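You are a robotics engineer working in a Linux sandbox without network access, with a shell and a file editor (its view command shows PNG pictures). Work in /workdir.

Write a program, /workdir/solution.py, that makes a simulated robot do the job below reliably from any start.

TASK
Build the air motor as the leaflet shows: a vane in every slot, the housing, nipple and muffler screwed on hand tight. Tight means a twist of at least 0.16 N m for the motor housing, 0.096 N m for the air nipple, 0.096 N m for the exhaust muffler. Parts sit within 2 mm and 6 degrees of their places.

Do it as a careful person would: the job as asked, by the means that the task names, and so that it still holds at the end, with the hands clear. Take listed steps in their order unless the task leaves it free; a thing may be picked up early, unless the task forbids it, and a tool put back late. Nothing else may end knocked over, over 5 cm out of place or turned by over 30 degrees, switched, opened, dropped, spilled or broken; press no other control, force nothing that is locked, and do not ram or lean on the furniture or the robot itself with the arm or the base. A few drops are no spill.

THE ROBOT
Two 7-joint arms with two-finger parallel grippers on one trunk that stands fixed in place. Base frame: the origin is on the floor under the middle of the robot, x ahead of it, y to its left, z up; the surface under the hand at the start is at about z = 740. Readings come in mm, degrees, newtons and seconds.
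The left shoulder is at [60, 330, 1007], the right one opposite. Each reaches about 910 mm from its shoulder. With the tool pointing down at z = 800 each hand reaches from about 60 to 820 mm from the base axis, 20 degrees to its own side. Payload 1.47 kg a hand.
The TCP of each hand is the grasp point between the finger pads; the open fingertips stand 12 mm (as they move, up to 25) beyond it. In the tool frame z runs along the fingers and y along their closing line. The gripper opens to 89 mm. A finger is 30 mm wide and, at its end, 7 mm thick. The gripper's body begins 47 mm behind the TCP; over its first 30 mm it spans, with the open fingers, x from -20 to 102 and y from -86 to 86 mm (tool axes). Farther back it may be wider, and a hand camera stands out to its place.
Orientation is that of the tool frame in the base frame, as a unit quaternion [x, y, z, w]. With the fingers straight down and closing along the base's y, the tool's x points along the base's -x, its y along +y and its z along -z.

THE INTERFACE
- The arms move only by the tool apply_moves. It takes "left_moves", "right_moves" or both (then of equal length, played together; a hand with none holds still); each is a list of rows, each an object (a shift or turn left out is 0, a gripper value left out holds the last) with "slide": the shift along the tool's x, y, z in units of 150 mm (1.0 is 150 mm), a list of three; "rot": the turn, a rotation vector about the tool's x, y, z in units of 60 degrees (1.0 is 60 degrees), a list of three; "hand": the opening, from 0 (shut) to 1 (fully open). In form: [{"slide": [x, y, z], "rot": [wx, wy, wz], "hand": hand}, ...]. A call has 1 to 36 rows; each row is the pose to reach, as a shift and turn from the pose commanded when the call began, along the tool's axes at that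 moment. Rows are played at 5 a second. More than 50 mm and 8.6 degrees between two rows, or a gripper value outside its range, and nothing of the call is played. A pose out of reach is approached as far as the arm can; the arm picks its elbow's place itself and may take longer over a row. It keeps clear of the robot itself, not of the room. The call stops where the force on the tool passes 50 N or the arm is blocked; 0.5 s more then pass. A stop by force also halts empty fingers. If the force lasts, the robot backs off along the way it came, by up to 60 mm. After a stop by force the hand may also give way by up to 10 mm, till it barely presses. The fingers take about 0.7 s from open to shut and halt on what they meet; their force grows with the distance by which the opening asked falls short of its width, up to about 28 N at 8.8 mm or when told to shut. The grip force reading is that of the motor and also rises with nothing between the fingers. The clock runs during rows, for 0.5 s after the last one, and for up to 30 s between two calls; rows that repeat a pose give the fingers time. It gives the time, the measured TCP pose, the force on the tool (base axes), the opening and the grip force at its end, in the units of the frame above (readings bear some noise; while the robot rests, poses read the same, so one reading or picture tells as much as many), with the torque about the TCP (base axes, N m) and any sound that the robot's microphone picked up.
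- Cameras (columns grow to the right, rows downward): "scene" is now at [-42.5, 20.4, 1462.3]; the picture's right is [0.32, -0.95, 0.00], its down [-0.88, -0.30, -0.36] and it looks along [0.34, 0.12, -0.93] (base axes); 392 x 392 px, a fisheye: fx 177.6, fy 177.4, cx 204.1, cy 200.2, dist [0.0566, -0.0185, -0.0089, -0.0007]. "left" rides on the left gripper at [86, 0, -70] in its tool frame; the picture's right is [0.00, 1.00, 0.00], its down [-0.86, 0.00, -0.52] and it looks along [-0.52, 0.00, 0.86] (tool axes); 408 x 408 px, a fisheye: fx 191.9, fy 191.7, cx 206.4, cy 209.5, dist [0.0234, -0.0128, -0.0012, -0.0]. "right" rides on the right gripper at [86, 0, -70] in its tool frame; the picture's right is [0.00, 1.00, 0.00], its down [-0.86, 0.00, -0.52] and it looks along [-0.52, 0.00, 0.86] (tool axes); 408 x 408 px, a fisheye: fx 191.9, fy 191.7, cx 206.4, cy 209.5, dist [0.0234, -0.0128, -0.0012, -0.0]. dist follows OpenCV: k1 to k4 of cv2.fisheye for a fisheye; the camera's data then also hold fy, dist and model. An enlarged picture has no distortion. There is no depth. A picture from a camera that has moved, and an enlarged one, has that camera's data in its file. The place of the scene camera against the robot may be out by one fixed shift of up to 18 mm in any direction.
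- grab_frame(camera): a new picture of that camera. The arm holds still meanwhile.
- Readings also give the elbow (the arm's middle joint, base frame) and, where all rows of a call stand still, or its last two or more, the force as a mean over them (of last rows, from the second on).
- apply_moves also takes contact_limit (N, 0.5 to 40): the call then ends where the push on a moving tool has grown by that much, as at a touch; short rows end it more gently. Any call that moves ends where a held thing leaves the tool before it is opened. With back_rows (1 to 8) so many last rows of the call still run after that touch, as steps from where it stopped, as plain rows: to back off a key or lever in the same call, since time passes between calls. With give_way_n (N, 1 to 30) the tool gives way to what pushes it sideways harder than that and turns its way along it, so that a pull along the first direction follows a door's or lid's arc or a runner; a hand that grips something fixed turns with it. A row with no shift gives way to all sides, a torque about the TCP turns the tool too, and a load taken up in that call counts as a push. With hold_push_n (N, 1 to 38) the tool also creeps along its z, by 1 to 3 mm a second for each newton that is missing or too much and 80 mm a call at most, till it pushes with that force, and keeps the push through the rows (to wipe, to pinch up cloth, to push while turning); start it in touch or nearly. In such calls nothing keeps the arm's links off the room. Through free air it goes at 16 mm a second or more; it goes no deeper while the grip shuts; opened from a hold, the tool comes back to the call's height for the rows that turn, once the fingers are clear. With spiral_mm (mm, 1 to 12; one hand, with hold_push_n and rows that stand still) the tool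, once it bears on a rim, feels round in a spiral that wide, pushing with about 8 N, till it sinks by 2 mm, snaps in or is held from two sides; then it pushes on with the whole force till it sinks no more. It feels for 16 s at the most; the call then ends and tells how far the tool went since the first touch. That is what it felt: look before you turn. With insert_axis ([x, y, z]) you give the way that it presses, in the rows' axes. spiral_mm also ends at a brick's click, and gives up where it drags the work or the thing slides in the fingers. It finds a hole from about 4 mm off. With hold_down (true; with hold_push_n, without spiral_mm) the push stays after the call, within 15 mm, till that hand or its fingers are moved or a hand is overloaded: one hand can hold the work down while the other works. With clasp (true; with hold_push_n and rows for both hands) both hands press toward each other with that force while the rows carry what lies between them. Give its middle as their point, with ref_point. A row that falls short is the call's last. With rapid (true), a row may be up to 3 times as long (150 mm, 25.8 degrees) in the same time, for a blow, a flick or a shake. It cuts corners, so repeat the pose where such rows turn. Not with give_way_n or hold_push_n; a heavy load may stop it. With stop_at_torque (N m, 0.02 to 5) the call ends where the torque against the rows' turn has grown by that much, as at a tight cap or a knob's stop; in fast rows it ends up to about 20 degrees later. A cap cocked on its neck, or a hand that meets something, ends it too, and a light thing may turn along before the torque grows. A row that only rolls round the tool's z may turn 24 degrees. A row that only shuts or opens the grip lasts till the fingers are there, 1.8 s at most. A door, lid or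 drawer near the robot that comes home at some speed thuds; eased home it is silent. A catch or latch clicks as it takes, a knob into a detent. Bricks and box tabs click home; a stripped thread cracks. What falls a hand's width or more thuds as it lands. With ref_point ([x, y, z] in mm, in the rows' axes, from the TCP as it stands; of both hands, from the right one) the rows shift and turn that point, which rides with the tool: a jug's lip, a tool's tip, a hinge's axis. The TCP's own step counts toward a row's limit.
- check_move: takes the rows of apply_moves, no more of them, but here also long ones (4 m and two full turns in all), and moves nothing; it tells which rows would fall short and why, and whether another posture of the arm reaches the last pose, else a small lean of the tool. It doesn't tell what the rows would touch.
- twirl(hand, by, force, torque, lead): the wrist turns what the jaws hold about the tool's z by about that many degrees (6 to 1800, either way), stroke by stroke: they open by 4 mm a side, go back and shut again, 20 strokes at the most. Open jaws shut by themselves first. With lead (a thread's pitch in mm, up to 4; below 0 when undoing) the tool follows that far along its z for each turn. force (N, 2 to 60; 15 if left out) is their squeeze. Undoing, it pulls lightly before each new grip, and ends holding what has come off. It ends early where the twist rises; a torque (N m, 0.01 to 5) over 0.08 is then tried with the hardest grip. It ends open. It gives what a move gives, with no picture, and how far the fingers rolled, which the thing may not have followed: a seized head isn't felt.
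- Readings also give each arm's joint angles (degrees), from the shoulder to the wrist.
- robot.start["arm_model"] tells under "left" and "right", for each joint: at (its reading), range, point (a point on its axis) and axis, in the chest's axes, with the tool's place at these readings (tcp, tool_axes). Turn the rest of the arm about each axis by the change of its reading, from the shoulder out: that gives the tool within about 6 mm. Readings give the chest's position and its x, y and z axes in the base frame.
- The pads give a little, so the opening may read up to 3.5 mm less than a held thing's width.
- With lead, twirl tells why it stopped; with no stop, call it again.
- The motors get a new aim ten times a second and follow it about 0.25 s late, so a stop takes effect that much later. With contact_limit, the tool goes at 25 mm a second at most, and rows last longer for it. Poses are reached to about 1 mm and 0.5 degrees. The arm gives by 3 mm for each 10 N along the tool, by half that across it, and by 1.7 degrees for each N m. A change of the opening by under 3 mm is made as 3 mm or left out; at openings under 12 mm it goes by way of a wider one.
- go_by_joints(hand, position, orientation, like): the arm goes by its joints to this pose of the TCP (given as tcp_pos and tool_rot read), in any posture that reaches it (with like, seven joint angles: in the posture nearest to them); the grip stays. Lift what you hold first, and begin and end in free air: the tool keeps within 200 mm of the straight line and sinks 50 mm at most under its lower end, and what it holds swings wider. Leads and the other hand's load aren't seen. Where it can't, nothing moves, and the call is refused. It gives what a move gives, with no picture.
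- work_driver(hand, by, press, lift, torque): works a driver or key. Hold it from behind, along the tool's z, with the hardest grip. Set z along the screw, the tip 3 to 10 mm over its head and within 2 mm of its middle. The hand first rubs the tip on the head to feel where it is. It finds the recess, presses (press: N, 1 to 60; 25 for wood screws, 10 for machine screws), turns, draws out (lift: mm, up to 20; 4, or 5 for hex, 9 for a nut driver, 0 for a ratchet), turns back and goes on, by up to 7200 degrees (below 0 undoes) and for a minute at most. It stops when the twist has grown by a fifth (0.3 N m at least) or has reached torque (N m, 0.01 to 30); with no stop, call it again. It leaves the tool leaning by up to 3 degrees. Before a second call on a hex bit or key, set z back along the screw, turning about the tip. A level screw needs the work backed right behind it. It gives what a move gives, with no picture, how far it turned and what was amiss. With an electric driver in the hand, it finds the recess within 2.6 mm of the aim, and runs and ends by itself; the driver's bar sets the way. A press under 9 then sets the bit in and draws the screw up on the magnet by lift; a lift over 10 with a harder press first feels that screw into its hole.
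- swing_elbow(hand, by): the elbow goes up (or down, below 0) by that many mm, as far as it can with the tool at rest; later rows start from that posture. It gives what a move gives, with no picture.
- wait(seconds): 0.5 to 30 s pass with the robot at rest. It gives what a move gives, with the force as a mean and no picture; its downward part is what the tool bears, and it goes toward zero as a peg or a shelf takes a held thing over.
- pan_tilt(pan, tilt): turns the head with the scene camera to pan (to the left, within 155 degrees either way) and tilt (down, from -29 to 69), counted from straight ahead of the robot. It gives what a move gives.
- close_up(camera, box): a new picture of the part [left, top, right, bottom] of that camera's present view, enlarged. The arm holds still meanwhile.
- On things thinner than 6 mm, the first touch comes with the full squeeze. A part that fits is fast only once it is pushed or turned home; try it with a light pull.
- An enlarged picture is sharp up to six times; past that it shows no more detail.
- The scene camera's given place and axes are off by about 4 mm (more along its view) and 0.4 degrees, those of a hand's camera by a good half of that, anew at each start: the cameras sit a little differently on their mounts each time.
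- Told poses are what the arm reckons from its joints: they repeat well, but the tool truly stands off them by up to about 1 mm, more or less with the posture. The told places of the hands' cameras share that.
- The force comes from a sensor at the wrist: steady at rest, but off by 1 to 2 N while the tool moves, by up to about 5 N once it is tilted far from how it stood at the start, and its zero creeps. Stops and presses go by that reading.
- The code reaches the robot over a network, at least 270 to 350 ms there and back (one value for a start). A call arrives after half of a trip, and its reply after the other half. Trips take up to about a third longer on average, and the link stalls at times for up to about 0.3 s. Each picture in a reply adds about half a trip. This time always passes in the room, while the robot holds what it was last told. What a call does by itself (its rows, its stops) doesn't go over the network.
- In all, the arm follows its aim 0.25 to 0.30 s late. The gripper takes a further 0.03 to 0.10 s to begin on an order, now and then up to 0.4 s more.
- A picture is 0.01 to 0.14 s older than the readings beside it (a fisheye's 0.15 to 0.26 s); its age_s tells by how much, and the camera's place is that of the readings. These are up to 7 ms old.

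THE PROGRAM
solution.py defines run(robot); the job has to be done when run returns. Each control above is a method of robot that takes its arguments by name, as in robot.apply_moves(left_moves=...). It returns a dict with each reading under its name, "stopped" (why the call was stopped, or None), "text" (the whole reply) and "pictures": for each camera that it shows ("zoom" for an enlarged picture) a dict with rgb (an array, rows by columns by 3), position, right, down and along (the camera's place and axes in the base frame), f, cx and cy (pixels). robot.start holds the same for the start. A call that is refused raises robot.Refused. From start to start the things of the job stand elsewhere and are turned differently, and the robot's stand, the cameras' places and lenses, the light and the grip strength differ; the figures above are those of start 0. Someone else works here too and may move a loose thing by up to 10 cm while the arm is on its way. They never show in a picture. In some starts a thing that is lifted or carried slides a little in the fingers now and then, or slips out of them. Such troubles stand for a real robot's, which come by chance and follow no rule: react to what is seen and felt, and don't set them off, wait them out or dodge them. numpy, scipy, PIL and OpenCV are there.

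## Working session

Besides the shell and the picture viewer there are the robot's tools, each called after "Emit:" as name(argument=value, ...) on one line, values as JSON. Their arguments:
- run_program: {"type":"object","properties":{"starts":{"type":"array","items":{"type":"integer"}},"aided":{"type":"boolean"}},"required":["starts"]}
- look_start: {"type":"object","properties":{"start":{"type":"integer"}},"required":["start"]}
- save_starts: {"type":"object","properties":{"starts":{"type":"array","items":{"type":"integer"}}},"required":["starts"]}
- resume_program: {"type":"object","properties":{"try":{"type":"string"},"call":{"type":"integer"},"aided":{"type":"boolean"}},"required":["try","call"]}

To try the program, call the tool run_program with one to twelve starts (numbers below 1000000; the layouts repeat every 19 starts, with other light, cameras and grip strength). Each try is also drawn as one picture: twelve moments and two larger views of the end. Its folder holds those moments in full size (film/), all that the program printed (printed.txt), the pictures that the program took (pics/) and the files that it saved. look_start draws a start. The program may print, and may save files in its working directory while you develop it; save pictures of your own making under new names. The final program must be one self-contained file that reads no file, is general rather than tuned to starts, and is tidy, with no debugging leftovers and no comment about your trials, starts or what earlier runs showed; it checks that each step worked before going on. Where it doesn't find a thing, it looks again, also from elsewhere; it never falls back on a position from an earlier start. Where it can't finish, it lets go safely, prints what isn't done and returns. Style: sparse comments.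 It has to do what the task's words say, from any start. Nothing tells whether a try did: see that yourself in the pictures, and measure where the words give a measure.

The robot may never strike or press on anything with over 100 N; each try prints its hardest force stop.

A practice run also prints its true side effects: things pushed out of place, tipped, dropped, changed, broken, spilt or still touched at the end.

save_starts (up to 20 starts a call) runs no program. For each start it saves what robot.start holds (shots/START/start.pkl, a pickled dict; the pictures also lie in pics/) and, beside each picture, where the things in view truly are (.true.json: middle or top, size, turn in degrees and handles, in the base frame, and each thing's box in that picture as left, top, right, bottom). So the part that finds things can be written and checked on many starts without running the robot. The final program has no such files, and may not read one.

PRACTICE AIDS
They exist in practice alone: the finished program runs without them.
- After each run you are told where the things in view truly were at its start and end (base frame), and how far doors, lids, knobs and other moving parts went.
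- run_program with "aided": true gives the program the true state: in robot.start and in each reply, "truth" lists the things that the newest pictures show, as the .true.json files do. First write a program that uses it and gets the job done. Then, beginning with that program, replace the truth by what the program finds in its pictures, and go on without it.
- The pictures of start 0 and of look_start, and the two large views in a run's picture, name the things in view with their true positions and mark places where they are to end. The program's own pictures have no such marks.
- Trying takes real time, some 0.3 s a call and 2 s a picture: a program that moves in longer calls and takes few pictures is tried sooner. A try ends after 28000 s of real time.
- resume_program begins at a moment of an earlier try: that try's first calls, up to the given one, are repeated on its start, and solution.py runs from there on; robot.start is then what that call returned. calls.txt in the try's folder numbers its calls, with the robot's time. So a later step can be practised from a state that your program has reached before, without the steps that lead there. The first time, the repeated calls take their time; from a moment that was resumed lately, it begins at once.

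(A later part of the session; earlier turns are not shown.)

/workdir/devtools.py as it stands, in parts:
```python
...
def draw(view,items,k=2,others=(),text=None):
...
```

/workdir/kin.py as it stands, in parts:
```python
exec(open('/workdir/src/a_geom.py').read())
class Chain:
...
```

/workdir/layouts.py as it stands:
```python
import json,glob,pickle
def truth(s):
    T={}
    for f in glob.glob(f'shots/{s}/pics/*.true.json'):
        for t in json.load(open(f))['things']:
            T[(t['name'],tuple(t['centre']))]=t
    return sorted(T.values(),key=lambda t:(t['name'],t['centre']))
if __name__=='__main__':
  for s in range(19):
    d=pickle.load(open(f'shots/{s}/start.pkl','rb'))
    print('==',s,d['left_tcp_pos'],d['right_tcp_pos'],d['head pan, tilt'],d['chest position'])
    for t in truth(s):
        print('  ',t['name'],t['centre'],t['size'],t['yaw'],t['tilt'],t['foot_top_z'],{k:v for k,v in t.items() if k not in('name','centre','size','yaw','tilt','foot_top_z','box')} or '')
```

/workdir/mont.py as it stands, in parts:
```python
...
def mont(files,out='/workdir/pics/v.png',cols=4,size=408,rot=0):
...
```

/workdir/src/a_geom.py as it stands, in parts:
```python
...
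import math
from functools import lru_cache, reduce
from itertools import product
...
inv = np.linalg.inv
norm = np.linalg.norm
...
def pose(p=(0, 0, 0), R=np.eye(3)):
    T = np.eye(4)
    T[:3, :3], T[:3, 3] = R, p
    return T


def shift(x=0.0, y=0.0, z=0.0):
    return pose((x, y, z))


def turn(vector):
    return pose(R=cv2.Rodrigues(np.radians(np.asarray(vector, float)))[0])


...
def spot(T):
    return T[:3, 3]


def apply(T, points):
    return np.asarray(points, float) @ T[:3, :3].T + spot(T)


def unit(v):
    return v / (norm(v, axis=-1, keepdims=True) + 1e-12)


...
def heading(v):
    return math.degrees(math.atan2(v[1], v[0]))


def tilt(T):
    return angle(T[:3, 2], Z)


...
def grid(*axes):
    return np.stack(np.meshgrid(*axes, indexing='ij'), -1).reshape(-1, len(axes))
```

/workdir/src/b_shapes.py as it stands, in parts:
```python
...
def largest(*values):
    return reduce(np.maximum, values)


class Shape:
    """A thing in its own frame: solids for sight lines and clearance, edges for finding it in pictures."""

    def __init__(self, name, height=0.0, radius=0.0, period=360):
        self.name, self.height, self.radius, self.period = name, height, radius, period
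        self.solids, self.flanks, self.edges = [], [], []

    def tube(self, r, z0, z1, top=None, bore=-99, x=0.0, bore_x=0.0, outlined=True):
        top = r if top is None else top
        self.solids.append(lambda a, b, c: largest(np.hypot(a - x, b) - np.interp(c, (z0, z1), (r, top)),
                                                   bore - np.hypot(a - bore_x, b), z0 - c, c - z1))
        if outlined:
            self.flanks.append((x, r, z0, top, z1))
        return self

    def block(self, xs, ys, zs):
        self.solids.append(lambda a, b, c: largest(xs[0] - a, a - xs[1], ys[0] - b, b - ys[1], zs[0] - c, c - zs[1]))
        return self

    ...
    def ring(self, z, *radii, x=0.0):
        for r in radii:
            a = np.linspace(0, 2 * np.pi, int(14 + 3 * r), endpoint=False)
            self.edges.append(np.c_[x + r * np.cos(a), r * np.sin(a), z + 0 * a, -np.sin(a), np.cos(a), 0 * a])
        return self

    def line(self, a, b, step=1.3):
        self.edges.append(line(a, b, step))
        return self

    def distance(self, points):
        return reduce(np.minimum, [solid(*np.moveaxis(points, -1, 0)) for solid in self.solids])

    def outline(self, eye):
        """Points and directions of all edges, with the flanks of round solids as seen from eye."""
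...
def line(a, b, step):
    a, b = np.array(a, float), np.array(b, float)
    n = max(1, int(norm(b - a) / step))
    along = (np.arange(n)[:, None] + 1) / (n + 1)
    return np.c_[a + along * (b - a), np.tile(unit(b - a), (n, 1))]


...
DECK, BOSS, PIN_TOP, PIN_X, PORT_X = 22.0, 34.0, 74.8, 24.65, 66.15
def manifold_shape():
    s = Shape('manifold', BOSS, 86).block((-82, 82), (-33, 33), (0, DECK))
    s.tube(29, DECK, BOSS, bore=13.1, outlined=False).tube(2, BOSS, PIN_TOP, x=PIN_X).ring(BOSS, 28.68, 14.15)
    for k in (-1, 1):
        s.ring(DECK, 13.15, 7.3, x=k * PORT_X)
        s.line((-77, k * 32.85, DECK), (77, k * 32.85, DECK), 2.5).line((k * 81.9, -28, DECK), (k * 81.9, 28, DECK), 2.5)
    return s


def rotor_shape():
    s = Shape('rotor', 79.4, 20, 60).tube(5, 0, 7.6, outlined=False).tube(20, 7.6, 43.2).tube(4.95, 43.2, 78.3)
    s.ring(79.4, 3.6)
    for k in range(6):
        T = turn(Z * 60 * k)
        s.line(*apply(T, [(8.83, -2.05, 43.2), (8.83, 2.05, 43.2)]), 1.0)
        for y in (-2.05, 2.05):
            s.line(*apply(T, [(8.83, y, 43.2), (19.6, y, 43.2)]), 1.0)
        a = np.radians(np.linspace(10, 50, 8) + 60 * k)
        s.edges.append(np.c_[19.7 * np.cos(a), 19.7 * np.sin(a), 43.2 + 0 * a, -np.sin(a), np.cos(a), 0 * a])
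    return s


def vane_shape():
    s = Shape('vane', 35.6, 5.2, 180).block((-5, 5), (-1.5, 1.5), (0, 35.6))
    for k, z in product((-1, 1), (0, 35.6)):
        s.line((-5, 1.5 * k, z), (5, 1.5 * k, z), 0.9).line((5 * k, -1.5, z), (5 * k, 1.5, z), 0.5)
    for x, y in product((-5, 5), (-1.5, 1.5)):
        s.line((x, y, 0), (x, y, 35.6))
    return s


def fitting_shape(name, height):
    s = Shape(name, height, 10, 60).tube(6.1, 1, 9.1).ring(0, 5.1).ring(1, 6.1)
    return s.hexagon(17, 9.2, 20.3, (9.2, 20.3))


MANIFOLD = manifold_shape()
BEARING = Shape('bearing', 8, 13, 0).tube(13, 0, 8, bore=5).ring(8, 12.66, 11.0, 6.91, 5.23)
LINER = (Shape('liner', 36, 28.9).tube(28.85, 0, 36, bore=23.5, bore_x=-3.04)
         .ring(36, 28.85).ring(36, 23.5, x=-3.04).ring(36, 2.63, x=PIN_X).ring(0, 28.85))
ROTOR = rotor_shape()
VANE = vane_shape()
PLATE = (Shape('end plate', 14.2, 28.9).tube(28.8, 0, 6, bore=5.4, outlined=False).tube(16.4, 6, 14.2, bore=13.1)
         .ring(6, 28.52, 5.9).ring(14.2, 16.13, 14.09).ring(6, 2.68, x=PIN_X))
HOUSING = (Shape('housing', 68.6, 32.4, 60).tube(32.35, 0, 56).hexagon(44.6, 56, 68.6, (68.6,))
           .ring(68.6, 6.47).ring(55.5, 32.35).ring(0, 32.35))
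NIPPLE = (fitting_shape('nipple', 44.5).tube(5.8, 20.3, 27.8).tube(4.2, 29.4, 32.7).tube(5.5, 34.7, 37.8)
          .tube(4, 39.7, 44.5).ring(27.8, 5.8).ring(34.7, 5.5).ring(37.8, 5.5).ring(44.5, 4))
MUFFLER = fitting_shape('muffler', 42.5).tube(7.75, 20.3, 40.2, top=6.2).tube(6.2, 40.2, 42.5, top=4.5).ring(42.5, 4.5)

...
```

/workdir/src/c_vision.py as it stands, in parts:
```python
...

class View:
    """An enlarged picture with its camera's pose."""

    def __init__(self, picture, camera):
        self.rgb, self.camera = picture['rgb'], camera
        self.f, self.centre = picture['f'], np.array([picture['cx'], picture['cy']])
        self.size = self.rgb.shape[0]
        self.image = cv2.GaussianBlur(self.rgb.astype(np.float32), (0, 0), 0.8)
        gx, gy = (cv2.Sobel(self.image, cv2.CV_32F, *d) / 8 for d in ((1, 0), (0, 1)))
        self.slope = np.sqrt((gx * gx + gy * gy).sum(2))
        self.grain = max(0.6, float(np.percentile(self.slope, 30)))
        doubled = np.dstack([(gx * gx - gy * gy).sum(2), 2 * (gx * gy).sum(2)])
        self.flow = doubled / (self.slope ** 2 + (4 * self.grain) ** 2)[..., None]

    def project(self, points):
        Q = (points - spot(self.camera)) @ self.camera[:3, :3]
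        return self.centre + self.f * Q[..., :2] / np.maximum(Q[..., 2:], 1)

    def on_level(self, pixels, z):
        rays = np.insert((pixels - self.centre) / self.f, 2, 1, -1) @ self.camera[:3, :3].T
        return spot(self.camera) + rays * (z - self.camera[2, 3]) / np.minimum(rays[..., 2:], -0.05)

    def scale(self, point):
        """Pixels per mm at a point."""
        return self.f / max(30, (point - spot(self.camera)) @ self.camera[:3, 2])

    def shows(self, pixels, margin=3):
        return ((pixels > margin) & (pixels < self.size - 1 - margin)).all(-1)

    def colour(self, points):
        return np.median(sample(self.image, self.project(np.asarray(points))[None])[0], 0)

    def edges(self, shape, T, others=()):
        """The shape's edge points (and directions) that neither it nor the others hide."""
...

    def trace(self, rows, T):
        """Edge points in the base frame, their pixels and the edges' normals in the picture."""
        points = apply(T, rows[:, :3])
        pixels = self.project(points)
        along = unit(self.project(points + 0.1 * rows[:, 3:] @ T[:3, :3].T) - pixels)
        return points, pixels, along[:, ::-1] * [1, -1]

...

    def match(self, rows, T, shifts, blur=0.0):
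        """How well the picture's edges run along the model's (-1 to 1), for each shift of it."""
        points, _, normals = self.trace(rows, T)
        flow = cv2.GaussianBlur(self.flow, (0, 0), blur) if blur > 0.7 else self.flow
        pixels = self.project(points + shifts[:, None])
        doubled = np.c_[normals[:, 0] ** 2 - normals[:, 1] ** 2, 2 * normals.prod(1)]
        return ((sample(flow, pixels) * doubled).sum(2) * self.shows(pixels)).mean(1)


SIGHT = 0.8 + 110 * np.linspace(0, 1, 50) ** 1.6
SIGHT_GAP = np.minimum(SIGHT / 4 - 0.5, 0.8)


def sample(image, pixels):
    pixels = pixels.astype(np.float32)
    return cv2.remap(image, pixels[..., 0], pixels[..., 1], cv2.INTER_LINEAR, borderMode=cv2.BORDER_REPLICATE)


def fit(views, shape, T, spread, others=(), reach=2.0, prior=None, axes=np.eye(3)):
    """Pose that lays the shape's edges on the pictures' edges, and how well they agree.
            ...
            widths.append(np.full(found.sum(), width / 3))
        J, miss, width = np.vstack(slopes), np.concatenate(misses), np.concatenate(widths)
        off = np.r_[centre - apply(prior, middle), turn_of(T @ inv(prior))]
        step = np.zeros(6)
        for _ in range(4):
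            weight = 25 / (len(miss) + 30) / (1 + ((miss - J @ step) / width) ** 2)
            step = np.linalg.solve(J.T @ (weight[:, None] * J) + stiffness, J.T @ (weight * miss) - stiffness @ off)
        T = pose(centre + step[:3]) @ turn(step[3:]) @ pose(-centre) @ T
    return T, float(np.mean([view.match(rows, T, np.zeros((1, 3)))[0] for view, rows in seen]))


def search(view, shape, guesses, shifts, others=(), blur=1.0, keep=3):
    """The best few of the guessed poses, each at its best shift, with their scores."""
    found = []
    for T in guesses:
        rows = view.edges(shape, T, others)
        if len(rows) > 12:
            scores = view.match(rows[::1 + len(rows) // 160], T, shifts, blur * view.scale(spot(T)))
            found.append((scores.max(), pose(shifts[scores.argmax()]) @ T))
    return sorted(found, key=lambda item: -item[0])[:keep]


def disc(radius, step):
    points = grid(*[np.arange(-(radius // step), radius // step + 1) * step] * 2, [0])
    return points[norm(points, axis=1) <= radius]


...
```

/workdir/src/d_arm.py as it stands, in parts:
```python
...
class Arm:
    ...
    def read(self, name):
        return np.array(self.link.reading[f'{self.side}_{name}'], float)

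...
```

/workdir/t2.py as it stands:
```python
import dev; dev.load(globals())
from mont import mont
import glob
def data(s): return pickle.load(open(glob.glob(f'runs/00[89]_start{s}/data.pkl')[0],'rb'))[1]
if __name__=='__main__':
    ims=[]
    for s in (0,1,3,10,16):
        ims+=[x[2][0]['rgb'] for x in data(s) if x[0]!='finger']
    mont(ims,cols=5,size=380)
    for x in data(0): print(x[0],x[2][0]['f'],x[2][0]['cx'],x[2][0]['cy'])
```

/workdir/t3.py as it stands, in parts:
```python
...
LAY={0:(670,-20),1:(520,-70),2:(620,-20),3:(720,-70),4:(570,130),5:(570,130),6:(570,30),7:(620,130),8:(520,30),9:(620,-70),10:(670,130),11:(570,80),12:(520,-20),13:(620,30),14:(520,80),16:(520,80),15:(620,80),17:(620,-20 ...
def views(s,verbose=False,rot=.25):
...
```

View /workdir/pics/v.png

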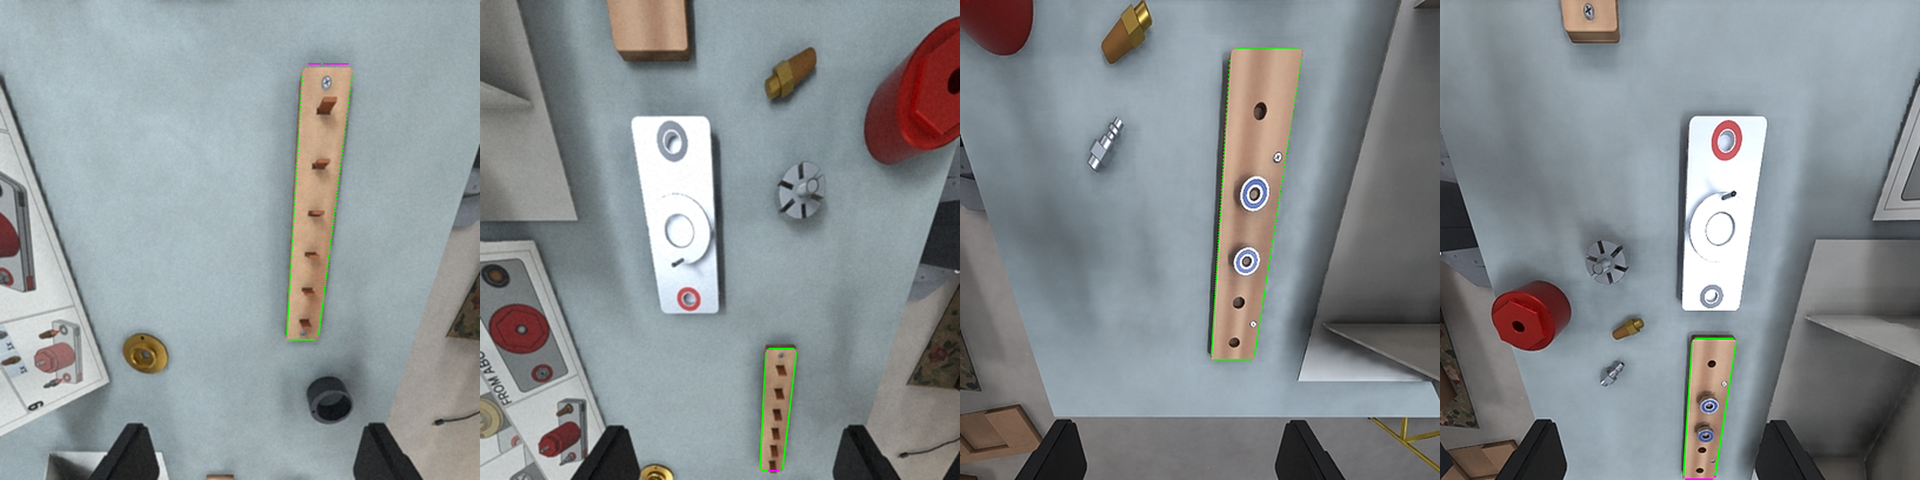

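```bash
cd /workdir && python3 - <<'E'
import re
s=open('src/b_shapes.py').read()
s=s.replace("""def __init__(self, name, height=0.0, radius=0.0, period=360):
        self.name, self.height, self.radius, self.period = name, height, radius, period""","""def __init__(self, name, height=0.0, radius=0.0, period=360, colour='any'):
        self.name, self.height, self.radius, self.period, self.colour = name, height, radius, period, colour""")
s=s.replace(""".tube(2, BOSS, PIN_TOP, x=PIN_X).ring(BOSS, 28.68, 14.15)""",""".tube(1.9, BOSS, PIN_TOP, x=PIN_X)
    s.ring(BOSS - 0.35, 28.62, 14.2)""").replace("13.15, 7.3,","13.15, 7.9,")
s=s.replace("Shape('rotor', 79.4, 20, 60)","Shape('rotor', 79.4, 20, 60, 'grey')")
s=s.replace("Shape('vane', 35.6, 5.2, 180)","Shape('vane', 35.6, 5.2, 180, 'brown')")
s=s.replace("def fitting_shape(name, height):\n    s = Shape(name, height, 10, 60)","def fitting_shape(name, height, colour):\n    s = Shape(name, height, 10, 60, colour)")
s=s.replace("Shape('bearing', 8, 13, 0)","Shape('bearing', 8, 13, 0, 'blue')").replace("Shape('liner', 36, 28.9)","Shape('liner', 36, 28.9, 360, 'dark')")
s=s.replace("Shape('end plate', 14.2, 28.9).tube(28.8, 0, 6, bore=5.4, outlined=False).tube(16.4, 6, 14.2, bore=13.1)\n         .ring","Shape('end plate', 14.2, 28.9, 360, 'brass').tube(28.8, 0, 6, bore=5.4, outlined=False)\n         .tube(16.4, 6, 14.2, bore=13.1).ring")
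s=s.replace("Shape('housing', 68.6, 32.4, 60)","Shape('housing', 68.6, 32.4, 60, 'red')").replace("'nipple', 44.5)","'nipple', 44.5, 'grey')")
s=s.replace("MUFFLER = fitting_shape('muffler', 42.5).tube(7.75, 20.3, 40.2, top=6.2).tube(6.2, 40.2, 42.5, top=4.5).ring(42.5, 4.5)",
"""MUFFLER = (fitting_shape('muffler', 42.5, 'brass').tube(7.75, 20.3, 40.2, top=6.2)
           .tube(6.2, 40.2, 42.5, top=4.5).ring(42.5, 4.5))
VANE_RACK = rack_shape(115, 19.7, 16.5)
BEARING_RACK = rack_shape(135.3, 28.1, 15)
LEAFLET = stand_shape(0.24)
LEAFLET_BACK = stand_shape(0.8)""")
s=s.replace("MANIFOLD = manifold_shape()",'''def rack_shape(long, wide, high):
    s = Shape('rack', high, long + 5, 180, 'brown').block((-wide, wide), (-long, long), (0, high))
    for k in (-1, 1):
        s.line((k * wide, -long, high), (k * wide, long, high), 4).line((-wide, k * long, high), (wide, k * long, high))
    return s


def stand_shape(lean):
    """The room that a leaflet stand takes behind its front edge."""
    s = Shape('stand', 0, 500).line((0, -150, 0), (0, 150, 0), 3)
    s.solids.append(lambda a, b, c: largest((np.minimum(lean * c, 120) - a) / math.hypot(1, lean), abs(b) - 260, c - 270))
    return s


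MANIFOLD = manifold_shape()''')
open('src/b_shapes.py','w').write(s)

s=open('src/c_vision.py').read()
s=s.replace('''    def colour(self, points):
        return np.median(sample(self.image, self.project(np.asarray(points))[None])[0], 0)
''','''    @cached_property
    def colours(self):
        """Masks of the pixels that have each colour, judged against the grey of the bench."""
        logs = np.log(self.image + 6)
        grey = np.ptp(logs, axis=2) < 0.35
        r, g, b = np.moveaxis(logs - (np.median(logs[grey], 0) if grey.any() else 0), 2, 0)
        return {'any': np.ones_like(grey), 'red': r - g > 0.6, 'blue': b - r > 0.22, 'grey': abs(r - b) < 0.25,
                'brass': (g - b > 0.25) & (r - g < 0.7), 'brown': (r - b > 0.3) & (r - g > 0.12),
                'dark': (g < -0.3) & (abs(r - b) < 0.4)}

    def share(self, colour, points):
        """The share of the points that have the colour."""
        pixels = self.project(np.asarray(points))[None]
        return float((sample(self.colours[colour].astype(np.float32), pixels) * self.shows(pixels)).mean())

    def flow_beside(self, colour, blur):
        """Edge directions, kept only where the colour is near."""
        key = colour, round(blur * 2) / 2
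        if key not in self.flows:
            near = cv2.dilate(self.colours[colour].astype(np.uint8), np.ones((3 + 2 * int(self.f / 250),) * 2))
            flow = self.flow * near[..., None]
            self.flows[key] = cv2.GaussianBlur(flow, (0, 0), key[1]) if key[1] > 0.7 else flow
        return self.flows[key]
''')
s=s.replace("""(4 * self.grain) ** 2)[..., None]
""","""(4 * self.grain) ** 2)[..., None]
        self.flows = {}
""")
s=s.replace("def match(self, rows, T, shifts, blur=0.0):","def match(self, rows, T, shifts=np.zeros((1, 3)), blur=0.0, colour='any'):")
s=s.replace("        flow = cv2.GaussianBlur(self.flow, (0, 0), blur) if blur > 0.7 else self.flow\n","")
s=s.replace("return ((sample(flow, pixels) * doubled)","return ((sample(self.flow_beside(colour, blur), pixels) * doubled)")
s=s.replace("view.match(rows, T, np.zeros((1, 3)))[0]","view.match(rows, T, colour=shape.colour)[0]")
s=s.replace("scores = view.match(rows[::1 + len(rows) // 160], T, shifts, blur * view.scale(spot(T)))","scores = view.match(rows[::1 + len(rows) // 120], T, shifts, blur * view.scale(spot(T)), shape.colour)")
open('src/c_vision.py','w').write(s)
s=open('src/a_geom.py').read()
s=s.replace("import lru_cache, reduce","import cached_property, lru_cache, reduce")
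open('src/a_geom.py','w').write(s)
E
cat > src/c_zfind.py <<'E'


# ---------------------------------------------------------------- finding things on the bench

def spins(period, step):
    return [turn(Z * a) for a in np.arange(0, period or 1, step)]


def resting(shape, lean, height, rolls=(0,), step=15):
    """Poses of a shape that leans over by an angle, with its middle at a height above the origin."""
    return [S @ shift(z=height) @ turn(X * lean) @ turn(Z * roll) @ shift(z=-shape.height / 2)
            for S in spins(360, step) for roll in rolls]


RESTS = {
    MANIFOLD: spins(360, 6),
    VANE_RACK: [turn(Z * a) for a in range(-6, 7, 2)],
    BEARING_RACK: [turn(Z * a) for a in range(-6, 7, 2)],
    BEARING: [shift()],
    LINER: spins(360, 45),
    PLATE: [shift()],
    HOUSING: spins(60, 10),
    ROTOR: spins(60, 10) + resting(ROTOR, 27, 37.6, (0, 30), 30),
    NIPPLE: resting(NIPPLE, 90, 8.5),
    MUFFLER: resting(MUFFLER, 93, 8.2),
}
TILE = 90


def middle_of(shape, T):
    return apply(T, Z * shape.height / 2)


def leeway(T):
    """How far a thing that rests on the bench may differ from a pose that was tried."""
    return (9, 9, 0.7, 0.2, 0.2, 15) if tilt(T) < 5 else (9, 9, 1.5, 8, 8, 15)


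def find_hole(view, shape, T, others=()):
    """Turns a liner or end plate to where the picture shows its dowel hole."""
    level = 36 if shape is LINER else 6
    hole = Shape('hole').ring(level, 2.65, x=PIN_X).edges[0]
    return max((T @ S for S in spins(360, 2)), key=lambda S: view.match(hole, S, blur=view.scale(spot(S)) * 0.3)[0])


def detect(view, shape, bench, wanted, others=(), rests=None, keep=4):
    """Scores and poses, best first, of the shape anywhere in the picture where wanted(points) holds."""
    rests = [shift(z=bench) @ T for T in rests or RESTS[shape]]
    level = middle_of(shape, rests[0])[2]
    centre = view.on_level(np.full(2, view.size / 2), level)
    step = float(np.clip(2.6 / view.scale(centre), 1.5, 4))
    cells = centre + disc(420, step)
    cells = cells[view.shows(view.project(cells), 6)]
    busy = cv2.blur(norm(view.flow_beside(shape.colour, 0), axis=2), (int(1.6 * min(shape.radius, 35) * view.scale(centre)) + 3,) * 2)
    cells = cells[[sample(busy, view.project(cell)[None])[0] > 0.1 for cell in [cells[:32000]]][0]] if False else cells[
        busy[tuple(view.project(cells).astype(int).T[::-1])] > 0.08]
    cells = cells[wanted(cells)]
    tiles = np.floor(cells[:, :2] / TILE) @ [1, 100]
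    starts = []
    for tile in np.unique(tiles):
        group = cells[tiles == tile]
        base = group.mean(0)
        starts += search(view, shape, [shift(*base[:2]) @ T for T in rests], group - base, others, step / 2)
    found = []
    for _, T in sorted(starts, key=lambda item: -item[0])[:2 * keep]:
        T, score = fit([view], shape, T, leeway(T), others, 0.6 + step)
        if shape in (LINER, PLATE):
            T, score = fit([view], shape, find_hole(view, shape, T), leeway(T), others, 1.5)
        if shape is not MANIFOLD or view.share('red', apply(T @ shift(PORT_X), IN_RING)) > 0.4:
            found.append((score, T))
    return sorted(found, key=lambda item: -item[0])


IN_RING = Shape('ring').ring(DECK, 10.5).edges[0][:, :3]


def find_stand(views, shape, near):
    """A leaflet stand by its front edge: the first long straight edge behind the given point."""
    offsets = np.arange(0, 130.0)
    best = pose(near + X * 10), np.inf
    for view, yaw in product(views, np.arange(-24, 25, 1.0)):
        T = pose(near) @ turn(Z * yaw)
        rows = shape.edges[0][view.shows(view.project(apply(T, shape.edges[0][:, :3]) + X * 50))]
        if len(rows) > 55:
            hits = offsets[view.match(rows, T, offsets[:, None] * X) > 0.55]
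            if len(hits) and hits[0] < best[1]:
                best = shift(hits[0]) @ T, hits[0]
    return best[0]
E
python3 - <<'E'
s=open('/workdir/src/c_zfind.py').read()
a=s.index("    busy = cv2.blur("); b=s.index("    cells = cells[wanted(cells)]")
s=s[:a]+"""    window = int(1.6 * min(shape.radius, 35) * view.scale(centre)) + 3
    busy = cv2.blur(norm(view.flow_beside(shape.colour, 0), axis=2), (window, window))
    cells = cells[busy[tuple(view.project(cells).astype(int).T[::-1])] > 0.08]
"""+s[b:]
open('/workdir/src/c_zfind.py','w').write(s)
E
cat > t5.py <<'E'
from t3 import *
import time,sys
from layouts import truth
NAMES={HOUSING:'motor housing',PLATE:'end plate',LINER:'cylinder liner',MUFFLER:'exhaust muffler',ROTOR:'slotted rotor',NIPPLE:'air nipple'}
ims=[]
for s in map(int,sys.argv[1:]):
    V=views(s); t=time.time(); tr={x['name']:x['centre'] for x in truth(s)}
    f=detect(V[0],MANIFOLD,740,lambda c:(c[:,0]>400)&(c[:,0]<850)&(abs(c[:,1]-30)<250))
    M=f[0][1]; o=f'{s} M {f[0][0]:.2f} {(spot(M)[:2]-LAY[s]).round()} {time.time()-t:.1f}s'; things=[(MANIFOLD,M)]; m=spot(M); V=V[1:]
    for sh,sg,v in((VANE_RACK,1,V[1]),(BEARING_RACK,-1,V[3])):
        f=detect(v,sh,740,lambda c:(abs(c[:,0]-m[0])<200)&(abs(c[:,1]-m[1]-sg*250)<120)); things.append((sh,f[0][1])); o+=f' rack {f[0][0]:.2f} {(spot(f[0][1])[:2]-LAY[s]).round()}'
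    for sh,sg in((LEAFLET,1),(LEAFLET_BACK,-1)):
        T=find_stand(V,sh,np.array([m[0]+60,m[1]+sg*240,740])); things.append((sh,T)); o+=f' st {T[0,3]-m[0]:.0f}/{heading(T[:3,0]):.0f}'
    print(o,f'{time.time()-t:.1f}s'); o='   '
    def wanted(c):
        ok=(c[:,0]>m[0]-245)&(abs(c[:,1]-m[1])<490); c=c*[1,1,0]+[0,0,744]
        for sh,T in things: ok&=sh.distance(apply(inv(T),c))>3
        return ok
    for sh in NAMES:
        f=sorted([x for v in V for x in detect(v,sh,740,wanted,keep=2)],key=lambda x:-x[0])
        e=[norm(middle_of(sh,T)[:2]-tr[NAMES[sh]][:2]) for _,T in f]
        good=max([x[0] for x,d in zip(f,e) if d<8],default=0); bad=max([x[0] for x,d in zip(f,e) if d>=8],default=0)
        o+=f' {sh.name} {good:.2f}/{bad:.2f} e{e[0]:.0f}'+('!!' if e[0]>=8 else ''); things.append((sh,f[0][1]))
    print(o,f'{time.time()-t:.1f}s',flush=True)
    ims+=[draw(v,things) for v in V]
mont(ims[:16],size=480,out=f'pics/v{sys.argv[1]}.png')
E
(python3 t5.py 0 1 2 3 4 5 6 7 8 > /tmp/a.txt 2>&1 &); OMP_NUM_THREADS=1 python3 t5.py 9 10 11 12 13 14 15 16 17 18; sleep 5; cat /tmp/a.txt
```

```text
9 M 0.86 [ 0. -1.] 14.5s rack 0.92 [-110.  244.] rack 0.76 [   9. -256.] st 152/-10 st 82/2 15.4s
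    housing 0.62/0.13 e1 end plate 0.86/0.17 e1 liner 0.80/0.36 e1 muffler 0.50/0.39 e1 rotor 0.73/0.43 e1 nipple 0.00/0.37 e194!! 55.0s
Traceback (most recent call last):
  File "/workdir/t5.py", line 9, in <module>
    M=f[0][1]; o=f'{s} M {f[0][0]:.2f} {(spot(M)[:2]-LAY[s]).round()} {time.time()-t:.1f}s'; things=[(MANIFOLD,M)]; m=spot(M); V=V[1:]
      ~^^^
IndexError: list index out of rangeTraceback (most recent call last):
  File "/workdir/t5.py", line 9, in <module>
    M=f[0][1]; o=f'{s} M {f[0][0]:.2f} {(spot(M)[:2]-LAY[s]).round()} {time.time()-t:.1f}s'; things=[(MANIFOLD,M)]; m=spot(M); V=V[1:]
      ~^^^
IndexError: list index out of range
```

```bash
cd /workdir && python3 - <<'E'
s=open('src/b_shapes.py').read()
s=s.replace("period=360, colour='any'):","period=360):").replace("self.period, self.colour = name, height, radius, period, colour","self.period = name, height, radius, period")
for a,b in(("20, 60, 'grey')","20, 60)"),("180, 'brown')","180)"),("height, colour):","height):"),("10, 60, colour)","10, 60)"),("13, 0, 'blue')","13, 0)"),(", 360, 'dark')",")"),(", 360, 'brass')",")"),("60, 'red')","60)"),("44.5, 'grey')","44.5)"),("42.5, 'brass')","42.5)")):
    assert a in s,a; s=s.replace(a,b)
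open('src/b_shapes.py','w').write(s)
s=open('src/c_vision.py').read()
a=s.index("        return {'any'"); b=s.index("    def share(")
s=s[:a]+'''        busy = cv2.dilate((self.slope > 6 * self.grain).astype(np.uint8), np.ones((3, 3))) > 0
        masks = {'red': (r - g > 0.35) & (r - g > 2 * (g - b)), 'blue': b - r > 0.22,
                 'brass': (g - b > 0.25) & (r - g < 0.7), 'brown': (r - b > 0.3) & (r - g > 0.12) & (r - g < 2.5 * (g - b) + 0.3),
                 'dark': (g < -0.3) & (abs(r - b) < 0.4), 'steel': busy & (abs(r - b) < 0.3)}
        return {name: mask.astype(np.float32) for name, mask in masks.items()}

'''+s[b:]
s=s.replace("sample(self.colours[colour].astype(np.float32), pixels)","sample(self.colours[colour], pixels)")
a=s.index("    def flow_beside("); b=s.index("    def trace(")
s=s[:a]+'''    def blurred_flow(self, blur):
        blur = round(blur * 2) / 2
        if blur not in self.flows:
            self.flows[blur] = cv2.GaussianBlur(self.flow, (0, 0), blur) if blur > 0.7 else self.flow
        return self.flows[blur]

    def unhidden(self, points, things, gap=SIGHT_GAP):
        """Which points have a free line of sight past the things."""
        sight = points[:, None] + unit(spot(self.camera) - points)[:, None] * SIGHT[:, None]
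        clear = np.ones(len(points), bool)
        for shape, T in things:
            near = clear & (norm(points - spot(T), axis=1) < shape.radius + shape.height + SIGHT[-1])
            if near.any() and shape.solids:
                clear[near] = (shape.distance(apply(inv(T), sight[near])) > gap).all(1)
        return clear

    def edges(self, shape, T, others=()):
        """The shape's edge points (and directions) that neither it nor the others hide."""
        rows = shape.outline(apply(inv(T), spot(self.camera)))
        rows = rows[self.shows(self.project(apply(T, rows[:, :3])), -20)]
        rows = rows[self.unhidden(apply(T, rows[:, :3]), [(shape, T)], -0.25)]
        return rows[self.unhidden(apply(T, rows[:, :3]), others)]

'''+s[b:]
g='''SIGHT = 0.8 + 110 * np.linspace(0, 1, 50) ** 1.6
SIGHT_GAP = np.minimum(SIGHT / 4 - 0.5, 0.8)
'''
s=s.replace(g+"\n\n","").replace("class View:",g+"\n\nclass View:")
s=s.replace(", blur=0.0, colour='any'):",", blur=0.0):").replace("self.flow_beside(colour, blur)","self.blurred_flow(blur)").replace("view.match(rows, T, colour=shape.colour)","view.match(rows, T)").replace(", shape.colour)",")")
open('src/c_vision.py','w').write(s)

s=open('src/c_zfind.py').read()
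a=s.index("RESTS = {"); b=s.index("def middle_of")
s=s[:a]+'''# How each thing shows up from afar: its colour, the level and size of that patch, and its poses about the patch.
LOOKS = {
    MANIFOLD: ('red', DECK, 13, [S @ shift(-PORT_X) for S in spins(360, 4)]),
    VANE_RACK: ('brown', 16, 90, [turn(Z * a) for a in range(-6, 7, 2)]),
    BEARING_RACK: ('brown', 15, 100, [turn(Z * a) for a in range(-6, 7, 2)]),
    BEARING: ('blue', 8, 12, [shift()]),
    LINER: ('dark', 20, 32, spins(360, 45)),
    PLATE: ('brass', 8, 29, [shift()]),
    HOUSING: ('red', 40, 36, spins(60, 10)),
    ROTOR: ('steel', 38, 24, spins(60, 10) + resting(ROTOR, 27, 37.6, (0, 20, 40), 30)),
    NIPPLE: ('steel', 9, 15, resting(NIPPLE, 90, 8.5, (0, 30))),
    MUFFLER: ('brass', 9, 15, resting(MUFFLER, 93, 8.2)),
}


'''+s[b:]
a=s.index("def detect("); b=s.index("def find_stand")
s=s[:a]+'''def patches(view, colour, level, size, wanted, known, count):
    """The most telling patches of a colour and size that the known things don't account for."""
    span = np.arange(-400, 400, 2.0)
    cells = view.on_level(np.full(2, view.size / 2), level) + grid(span, span, [0]).reshape(len(span), -1, 3)
    pixels = view.project(cells)
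    mask = sample(view.colours[colour], pixels) * view.shows(pixels) * wanted(cells)
    mask[mask > 0] *= view.unhidden(cells[mask > 0], known, 3)
    patch = cv2.GaussianBlur(mask, (0, 0), size / 3.3) - cv2.GaussianBlur(mask, (0, 0), size / 1.6)
    peaks = (patch == cv2.dilate(patch, np.ones((size // 2 * 2 + 1,) * 2))) & (patch > 0.05)
    return cells[peaks][np.argsort(-patch[peaks])[:count]]


def detect(view, shape, bench, wanted, known=(), count=3):
    """Scores and poses, best first, of the shape anywhere in the picture where wanted(points) holds."""
    colour, level, size, rests = LOOKS[shape]
    found = []
    for seed in patches(view, colour, bench + level, size, wanted, known, count):
        step = float(np.clip(2.2 / view.scale(seed), 1.2, 3))
        guesses = [shift(seed[0], seed[1], bench) @ T for T in rests]
        for _, T in search(view, shape, guesses, disc(4 + 0.45 * size, step), (), step / 2, 4):
            if shape in (LINER, PLATE):
                T = find_hole(view, shape, fit([view], shape, T, leeway(T), known, 0.6 + step)[0])
            T, score = fit([view], shape, T, leeway(T), known, 0.6 + step)
            found.append((score, T))
    return sorted(found, key=lambda item: -item[0])


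'''+s[b:]
s=s.replace("def find_hole(view, shape, T, others=()):","def find_hole(view, shape, T):")
open('src/c_zfind.py','w').write(s)

s=open('t5.py').read()
s=s.replace("c[:,0]","c[...,0]").replace("c[:,1]","c[...,1]")
s=s.replace("""; c=c*[1,1,0]+[0,0,744]
        for sh,T in things: ok&=sh.distance(apply(inv(T),c))>3""","").replace("wanted,keep=2)","wanted,things)").replace("<120));","<170));")
s=s.replace("        e=[norm","        if not f: o+=f' {sh.name} NONE!!'; continue\n        e=[norm")
open('t5.py','w').write(s)
E
cat > par.sh <<'E'
#!/bin/bash
export OMP_NUM_THREADS=1 OPENBLAS_NUM_THREADS=1
python3 $1 0 1 2 3 4 5 6 7 8 > /tmp/a.txt 2>&1 &
python3 $1 9 10 11 12 13 14 15 16 17 18 > /tmp/b.txt 2>&1; wait; cat /tmp/a.txt /tmp/b.txt
E
chmod +x par.sh; time ./par.sh t5.py
```

```text
0 M 0.88 [-0.  1.] 1.5s rack 0.89 [-110.  247.] rack 0.91 [  10. -255.] st 153/1 st 73/-1 2.1s
    housing 0.80/0.33 e0 end plate 0.65/0.26 e2 liner 0.86/0.35 e2 muffler 0.55/0.21 e1 rotor 0.65/0.29 e1 nipple 0.26/0.36 e652!! 13.4s
Traceback (most recent call last):
  File "/workdir/t5.py", line 11, in <module>
    f=detect(v,sh,740,lambda c:(abs(c[...,0]-m[0])<200)&(abs(c[...,1]-m[1]-sg*250)<170)); things.append((sh,f[0][1])); o+=f' rack {f[0][0]:.2f} {(spot(f[0][1])[:2]-LAY[s]).round()}'
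                                                                                                            ~^^^
IndexError: list index out of range
9 M 0.21 [173. 186.] 1.5s rack 0.22 [202. 431.] rack 0.54 [   9. -186.] st 70/0 st 70/0 1.9s
    housing 0.00/0.32 e433!! end plate 0.86/0.15 e1 liner 0.00/0.22 e530!! muffler 0.53/0.38 e1 rotor 0.00/0.61 e591!! nipple 0.00/0.36 e177!! 14.6s
Traceback (most recent call last):
  File "/workdir/t5.py", line 11, in <module>
    f=detect(v,sh,740,lambda c:(abs(c[...,0]-m[0])<200)&(abs(c[...,1]-m[1]-sg*250)<170)); things.append((sh,f[0][1])); o+=f' rack {f[0][0]:.2f} {(spot(f[0][1])[:2]-LAY[s]).round()}'
                                                                                                            ~^^^
IndexError: list index out of range
real	0m17.635s
user	0m32.836s
sys	0m0.743s
```

```bash
cd /workdir && cat > t6.py <<'E'
from t3 import *
ims=[]
for s,k in((9,0),(1,2),(10,0),(0,4),(3,3)):
    v=views(s)[k]; c=v.colours
    ims+=[v.rgb,(np.dstack([c['red'],c['brass'],c['blue']])*255).astype(np.uint8),(np.dstack([c['brown'],c['steel'],c['dark']])*255).astype(np.uint8)]
mont(ims,cols=6,size=320)
E
python3 t6.py
```

```text
(no output)
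```

View /workdir/pics/v.png

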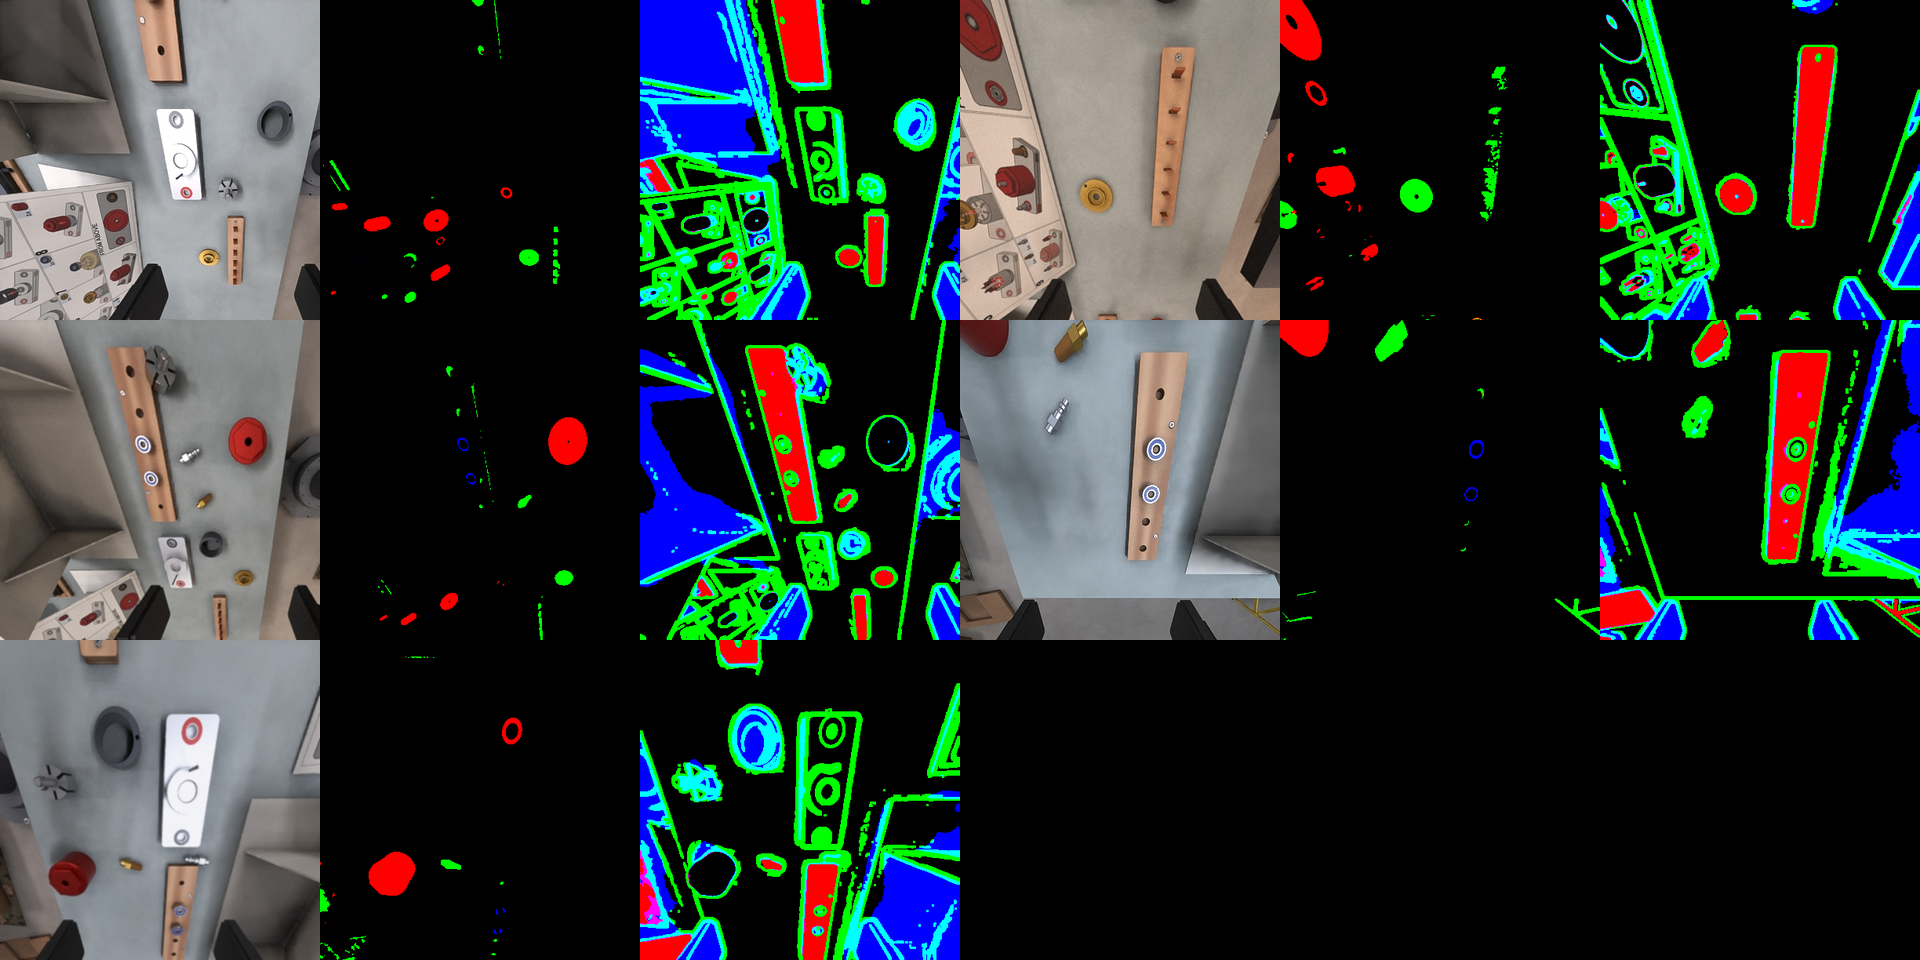

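```bash
cd /workdir && python3 - <<'E'
s=open('src/c_vision.py').read()
a=s.index("    @cached_property"); b=s.index("    def share(")
s=s[:a]+'''    @cached_property
    def colours(self):
        """How much each pixel has of each colour, judged against the grey of the bench."""
        logs = np.log(self.image + 6)
        grey = np.ptp(logs, axis=2) < 0.35
        r, g, b = np.moveaxis(logs - (np.median(logs[grey], 0) if grey.any() else 0), 2, 0)
        plain = cv2.erode((abs(r - b) < 0.3).astype(np.uint8), np.ones((5, 5)))
        masks = {'red': (r - g > 0.2) & (r - g > 2 * (g - b)), 'blue': b - r > 0.18,
                 'brass': (g - b > 0.25) & (r - g < 0.7),
                 'brown': (r - b > 0.3) & (r - g > 0.12) & (r - g < 2.5 * (g - b) + 0.3),
                 'bright': np.clip(2.5 * g, 0, 1) * plain, 'dark': np.clip(-1.5 * g - 0.2, 0, 1) * plain,
                 'steel': np.clip(self.slope / (10 * self.grain) - 0.4, 0, 1) * plain}
        return {name: mask.astype(np.float32) for name, mask in masks.items()}

'''+s[b:]
open('src/c_vision.py','w').write(s)
s=open('src/c_zfind.py').read()
s=s.replace("MANIFOLD: ('red', DECK, 13, [S @ shift(-PORT_X) for S in spins(360, 4)]),","MANIFOLD: ('bright', DECK, 60, spins(180, 5)),")
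s=s.replace("(patch > 0.05)","(patch > 0.02)")
s=s.replace("""            T, score = fit([view], shape, T, leeway(T), known, 0.6 + step)
""","""            T, score = fit([view], shape, T, leeway(T), known, 0.6 + step)
            if shape is MANIFOLD:
                T = max((T, T @ turn(Z * 180)), key=lambda S: view.share('red', apply(S, IN_RING)))
""")
s=s.replace("def middle_of","IN_RING = Shape('ring').ring(DECK, 10.5, x=PORT_X).edges[0][:, :3]\n\n\ndef middle_of").replace("}\n\n\nIN_RING","}\nIN_RING")
open('src/c_zfind.py','w').write(s)
s=open('t5.py').read()
s=s.replace("{(spot(M)[:2]-LAY[s]).round()}","{(spot(M)[:2]-LAY[s]).round()} h{heading(M[:3,0]):.0f}")
open('t5.py','w').write(s)
E
time ./par.sh t5.py
```

```text
0 M 0.88 [-0.  1.] h90 1.3s rack 0.89 [-110.  247.] rack 0.91 [  10. -255.] st 153/1 st 73/-1 2.0s
    housing 0.80/0.33 e0 end plate 0.65/0.26 e2 liner 0.86/0.35 e2 muffler 0.55/0.21 e1 rotor 0.65/0.39 e1 nipple 0.26/0.37 e145!! 14.3s
1 M 0.88 [1. 0.] h90 1.0s rack 0.90 [-110.  246.] rack 0.83 [  10. -255.] st 76/4 st 77/-2 1.6s
    housing 0.75/0.34 e0 end plate 0.77/0.30 e1 liner 0.83/0.30 e1 muffler 0.42/0.44 e589!! rotor 0.67/0.58 e2 nipple 0.00/0.39 e232!! 13.9s
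2 M 0.90 [-1. -0.] h90 1.1s rack 0.93 [-109.  245.] rack 0.80 [   9. -255.] st 111/-4 st 76/-1 1.7s
    housing 0.71/0.32 e2 end plate 0.80/0.18 e0 liner 0.89/0.31 e0 muffler 0.50/0.28 e5 rotor 0.62/0.35 e1 nipple 0.33/0.41 e11!! 14.4s
3 M 0.88 [-2. -2.] h90 1.3s rack 0.95 [-109.  243.] rack 0.90 [  10. -255.] st 140/8 st 74/-1 1.9s
    housing 0.74/0.33 e1 end plate 0.80/0.29 e2 liner 0.83/0.25 e1 muffler 0.60/0.28 e2 rotor 0.64/0.60 e1 nipple 0.28/0.29 e203!! 14.6s
4 M 0.81 [-0. -0.] h90 1.2s rack 0.92 [-109.  246.] rack 0.88 [   9. -256.] st 79/-3 st 76/-1 1.8s
    housing 0.75/0.34 e1 end plate 0.75/0.29 e2 liner 0.83/0.55 e1 muffler 0.60/0.26 e1 rotor 0.74/0.62 e1 nipple 0.18/0.28 e167!! 15.2s
5 M 0.29 [-0. 53.] h90 1.2s rack 0.93 [-110.  245.] rack 0.87 [   9. -256.] st 61/9 st 102/-4 1.8s
    housing 0.72/0.36 e1 end plate 0.84/0.24 e2 liner 0.82/0.69 e1 muffler 0.53/0.31 e2 rotor 0.67/0.32 e0 nipple 0.40/0.28 e1 14.6s
6 M 0.87 [0. 1.] h90 1.3s rack 0.92 [-110.  246.] rack 0.82 [  12. -254.] st 121/-5 st 80/-2 1.8s
    housing 0.79/0.32 e1 end plate 0.85/0.25 e1 liner 0.83/0.36 e2 muffler 0.59/0.35 e1 rotor 0.35/0.41 e164!! nipple 0.27/0.42 e334!! 14.6s
7 M 0.79 [-0. -3.] h90 1.1s rack 0.93 [-108.  244.] rack 0.91 [  10. -256.] st 127/5 st 66/-9 1.7s
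    housing 0.86/0.34 e1 end plate 0.87/0.35 e2 liner 0.83/0.39 e2 muffler 0.56/0.38 e2 rotor 0.75/0.60 e1 nipple 0.35/0.32 e2 14.7s
8 M 0.87 [1. 0.] h90 1.1s rack 0.93 [-109.  246.] rack 0.89 [  10. -257.] st 99/7 st 83/-3 1.7s
    housing 0.77/0.33 e1 end plate 0.82/0.32 e1 liner 0.85/0.40 e1 muffler 0.48/0.30 e1 rotor 0.41/0.30 e1 nipple 0.25/0.33 e150!! 13.5s
9 M 0.86 [ 0. -1.] h90 1.2s rack 0.94 [-110.  244.] rack 0.89 [   9. -256.] st 152/-10 st 82/2 1.8s
    housing 0.79/0.34 e1 end plate 0.86/0.15 e1 liner 0.80/0.47 e1 muffler 0.53/0.31 e1 rotor 0.73/0.43 e1 nipple 0.23/0.29 e15!! 13.7s
10 M 0.26 [-1. 56.] h90 1.1s rack 0.93 [-110.  245.] rack 0.88 [  10. -255.] st 114/8 st 74/0 1.7s
    housing 0.77/0.35 e1 end plate 0.87/0.30 e1 liner 0.78/0.39 e1 muffler 0.49/0.43 e1 rotor 0.50/0.56 e67!! nipple 0.50/0.51 e8!! 14.0s
11 M 0.80 [ 0. -1.] h90 1.2s rack 0.89 [-109.  245.] rack 0.91 [   9. -255.] st 147/2 st 76/0 1.9s
    housing 0.79/0.34 e2 end plate 0.84/0.29 e1 liner 0.74/0.44 e1 muffler 0.65/0.31 e1 rotor 0.48/0.48 e2 nipple 0.27/0.34 e108!! 15.2s
12 M 0.91 [0. 1.] h90 1.3s rack 0.95 [-110.  246.] rack 0.88 [   9. -256.] st 111/-2 st 73/-1 2.0s
    housing 0.68/0.35 e2 end plate 0.74/0.36 e0 liner 0.89/0.39 e1 muffler 0.54/0.32 e1 rotor 0.77/0.44 e2 nipple 0.20/0.29 e96!! 14.5s
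13 M 0.88 [-1.  1.] h90 1.2s rack 0.88 [-110.  246.] rack 0.89 [   9. -256.] st 101/-8 st 78/-2 1.8s
    housing 0.78/0.33 e1 end plate 0.72/0.28 e0 liner 0.79/0.40 e1 muffler 0.48/0.43 e1 rotor 0.69/0.45 e1 nipple 0.33/0.36 e116!! 15.4s
14 M 0.22 [ -49. -244.] h28 1.2s rack 0.57 [-109.  186.] rack 0.46 [   9. -352.] st 86/0 st 160/0 1.8s
    housing 0.82/0.33 e1 end plate 0.00/0.20 e550!! liner 0.70/0.41 e1 muffler 0.57/0.33 e2 rotor 0.81/0.47 e1 nipple 0.32/0.33 e256!! 14.4s
15 M 0.85 [1. 1.] h90 1.2s rack 0.95 [-110.  247.] rack 0.91 [   9. -256.] st 137/3 st 85/-2 1.7s
    housing 0.76/0.33 e2 end plate 0.85/0.22 e1 liner 0.90/0.47 e2 muffler 0.50/0.39 e1 rotor 0.77/0.51 e1 nipple 0.00/0.39 e811!! 13.6s
Traceback (most recent call last):
  File "/workdir/t5.py", line 11, in <module>
    f=detect(v,sh,740,lambda c:(abs(c[...,0]-m[0])<200)&(abs(c[...,1]-m[1]-sg*250)<170)); things.append((sh,f[0][1])); o+=f' rack {f[0][0]:.2f} {(spot(f[0][1])[:2]-LAY[s]).round()}'
                                                                                                            ~^^^
IndexError: list index out of range
real	2m17.197s
user	3m57.978s
sys	0m3.212s
```

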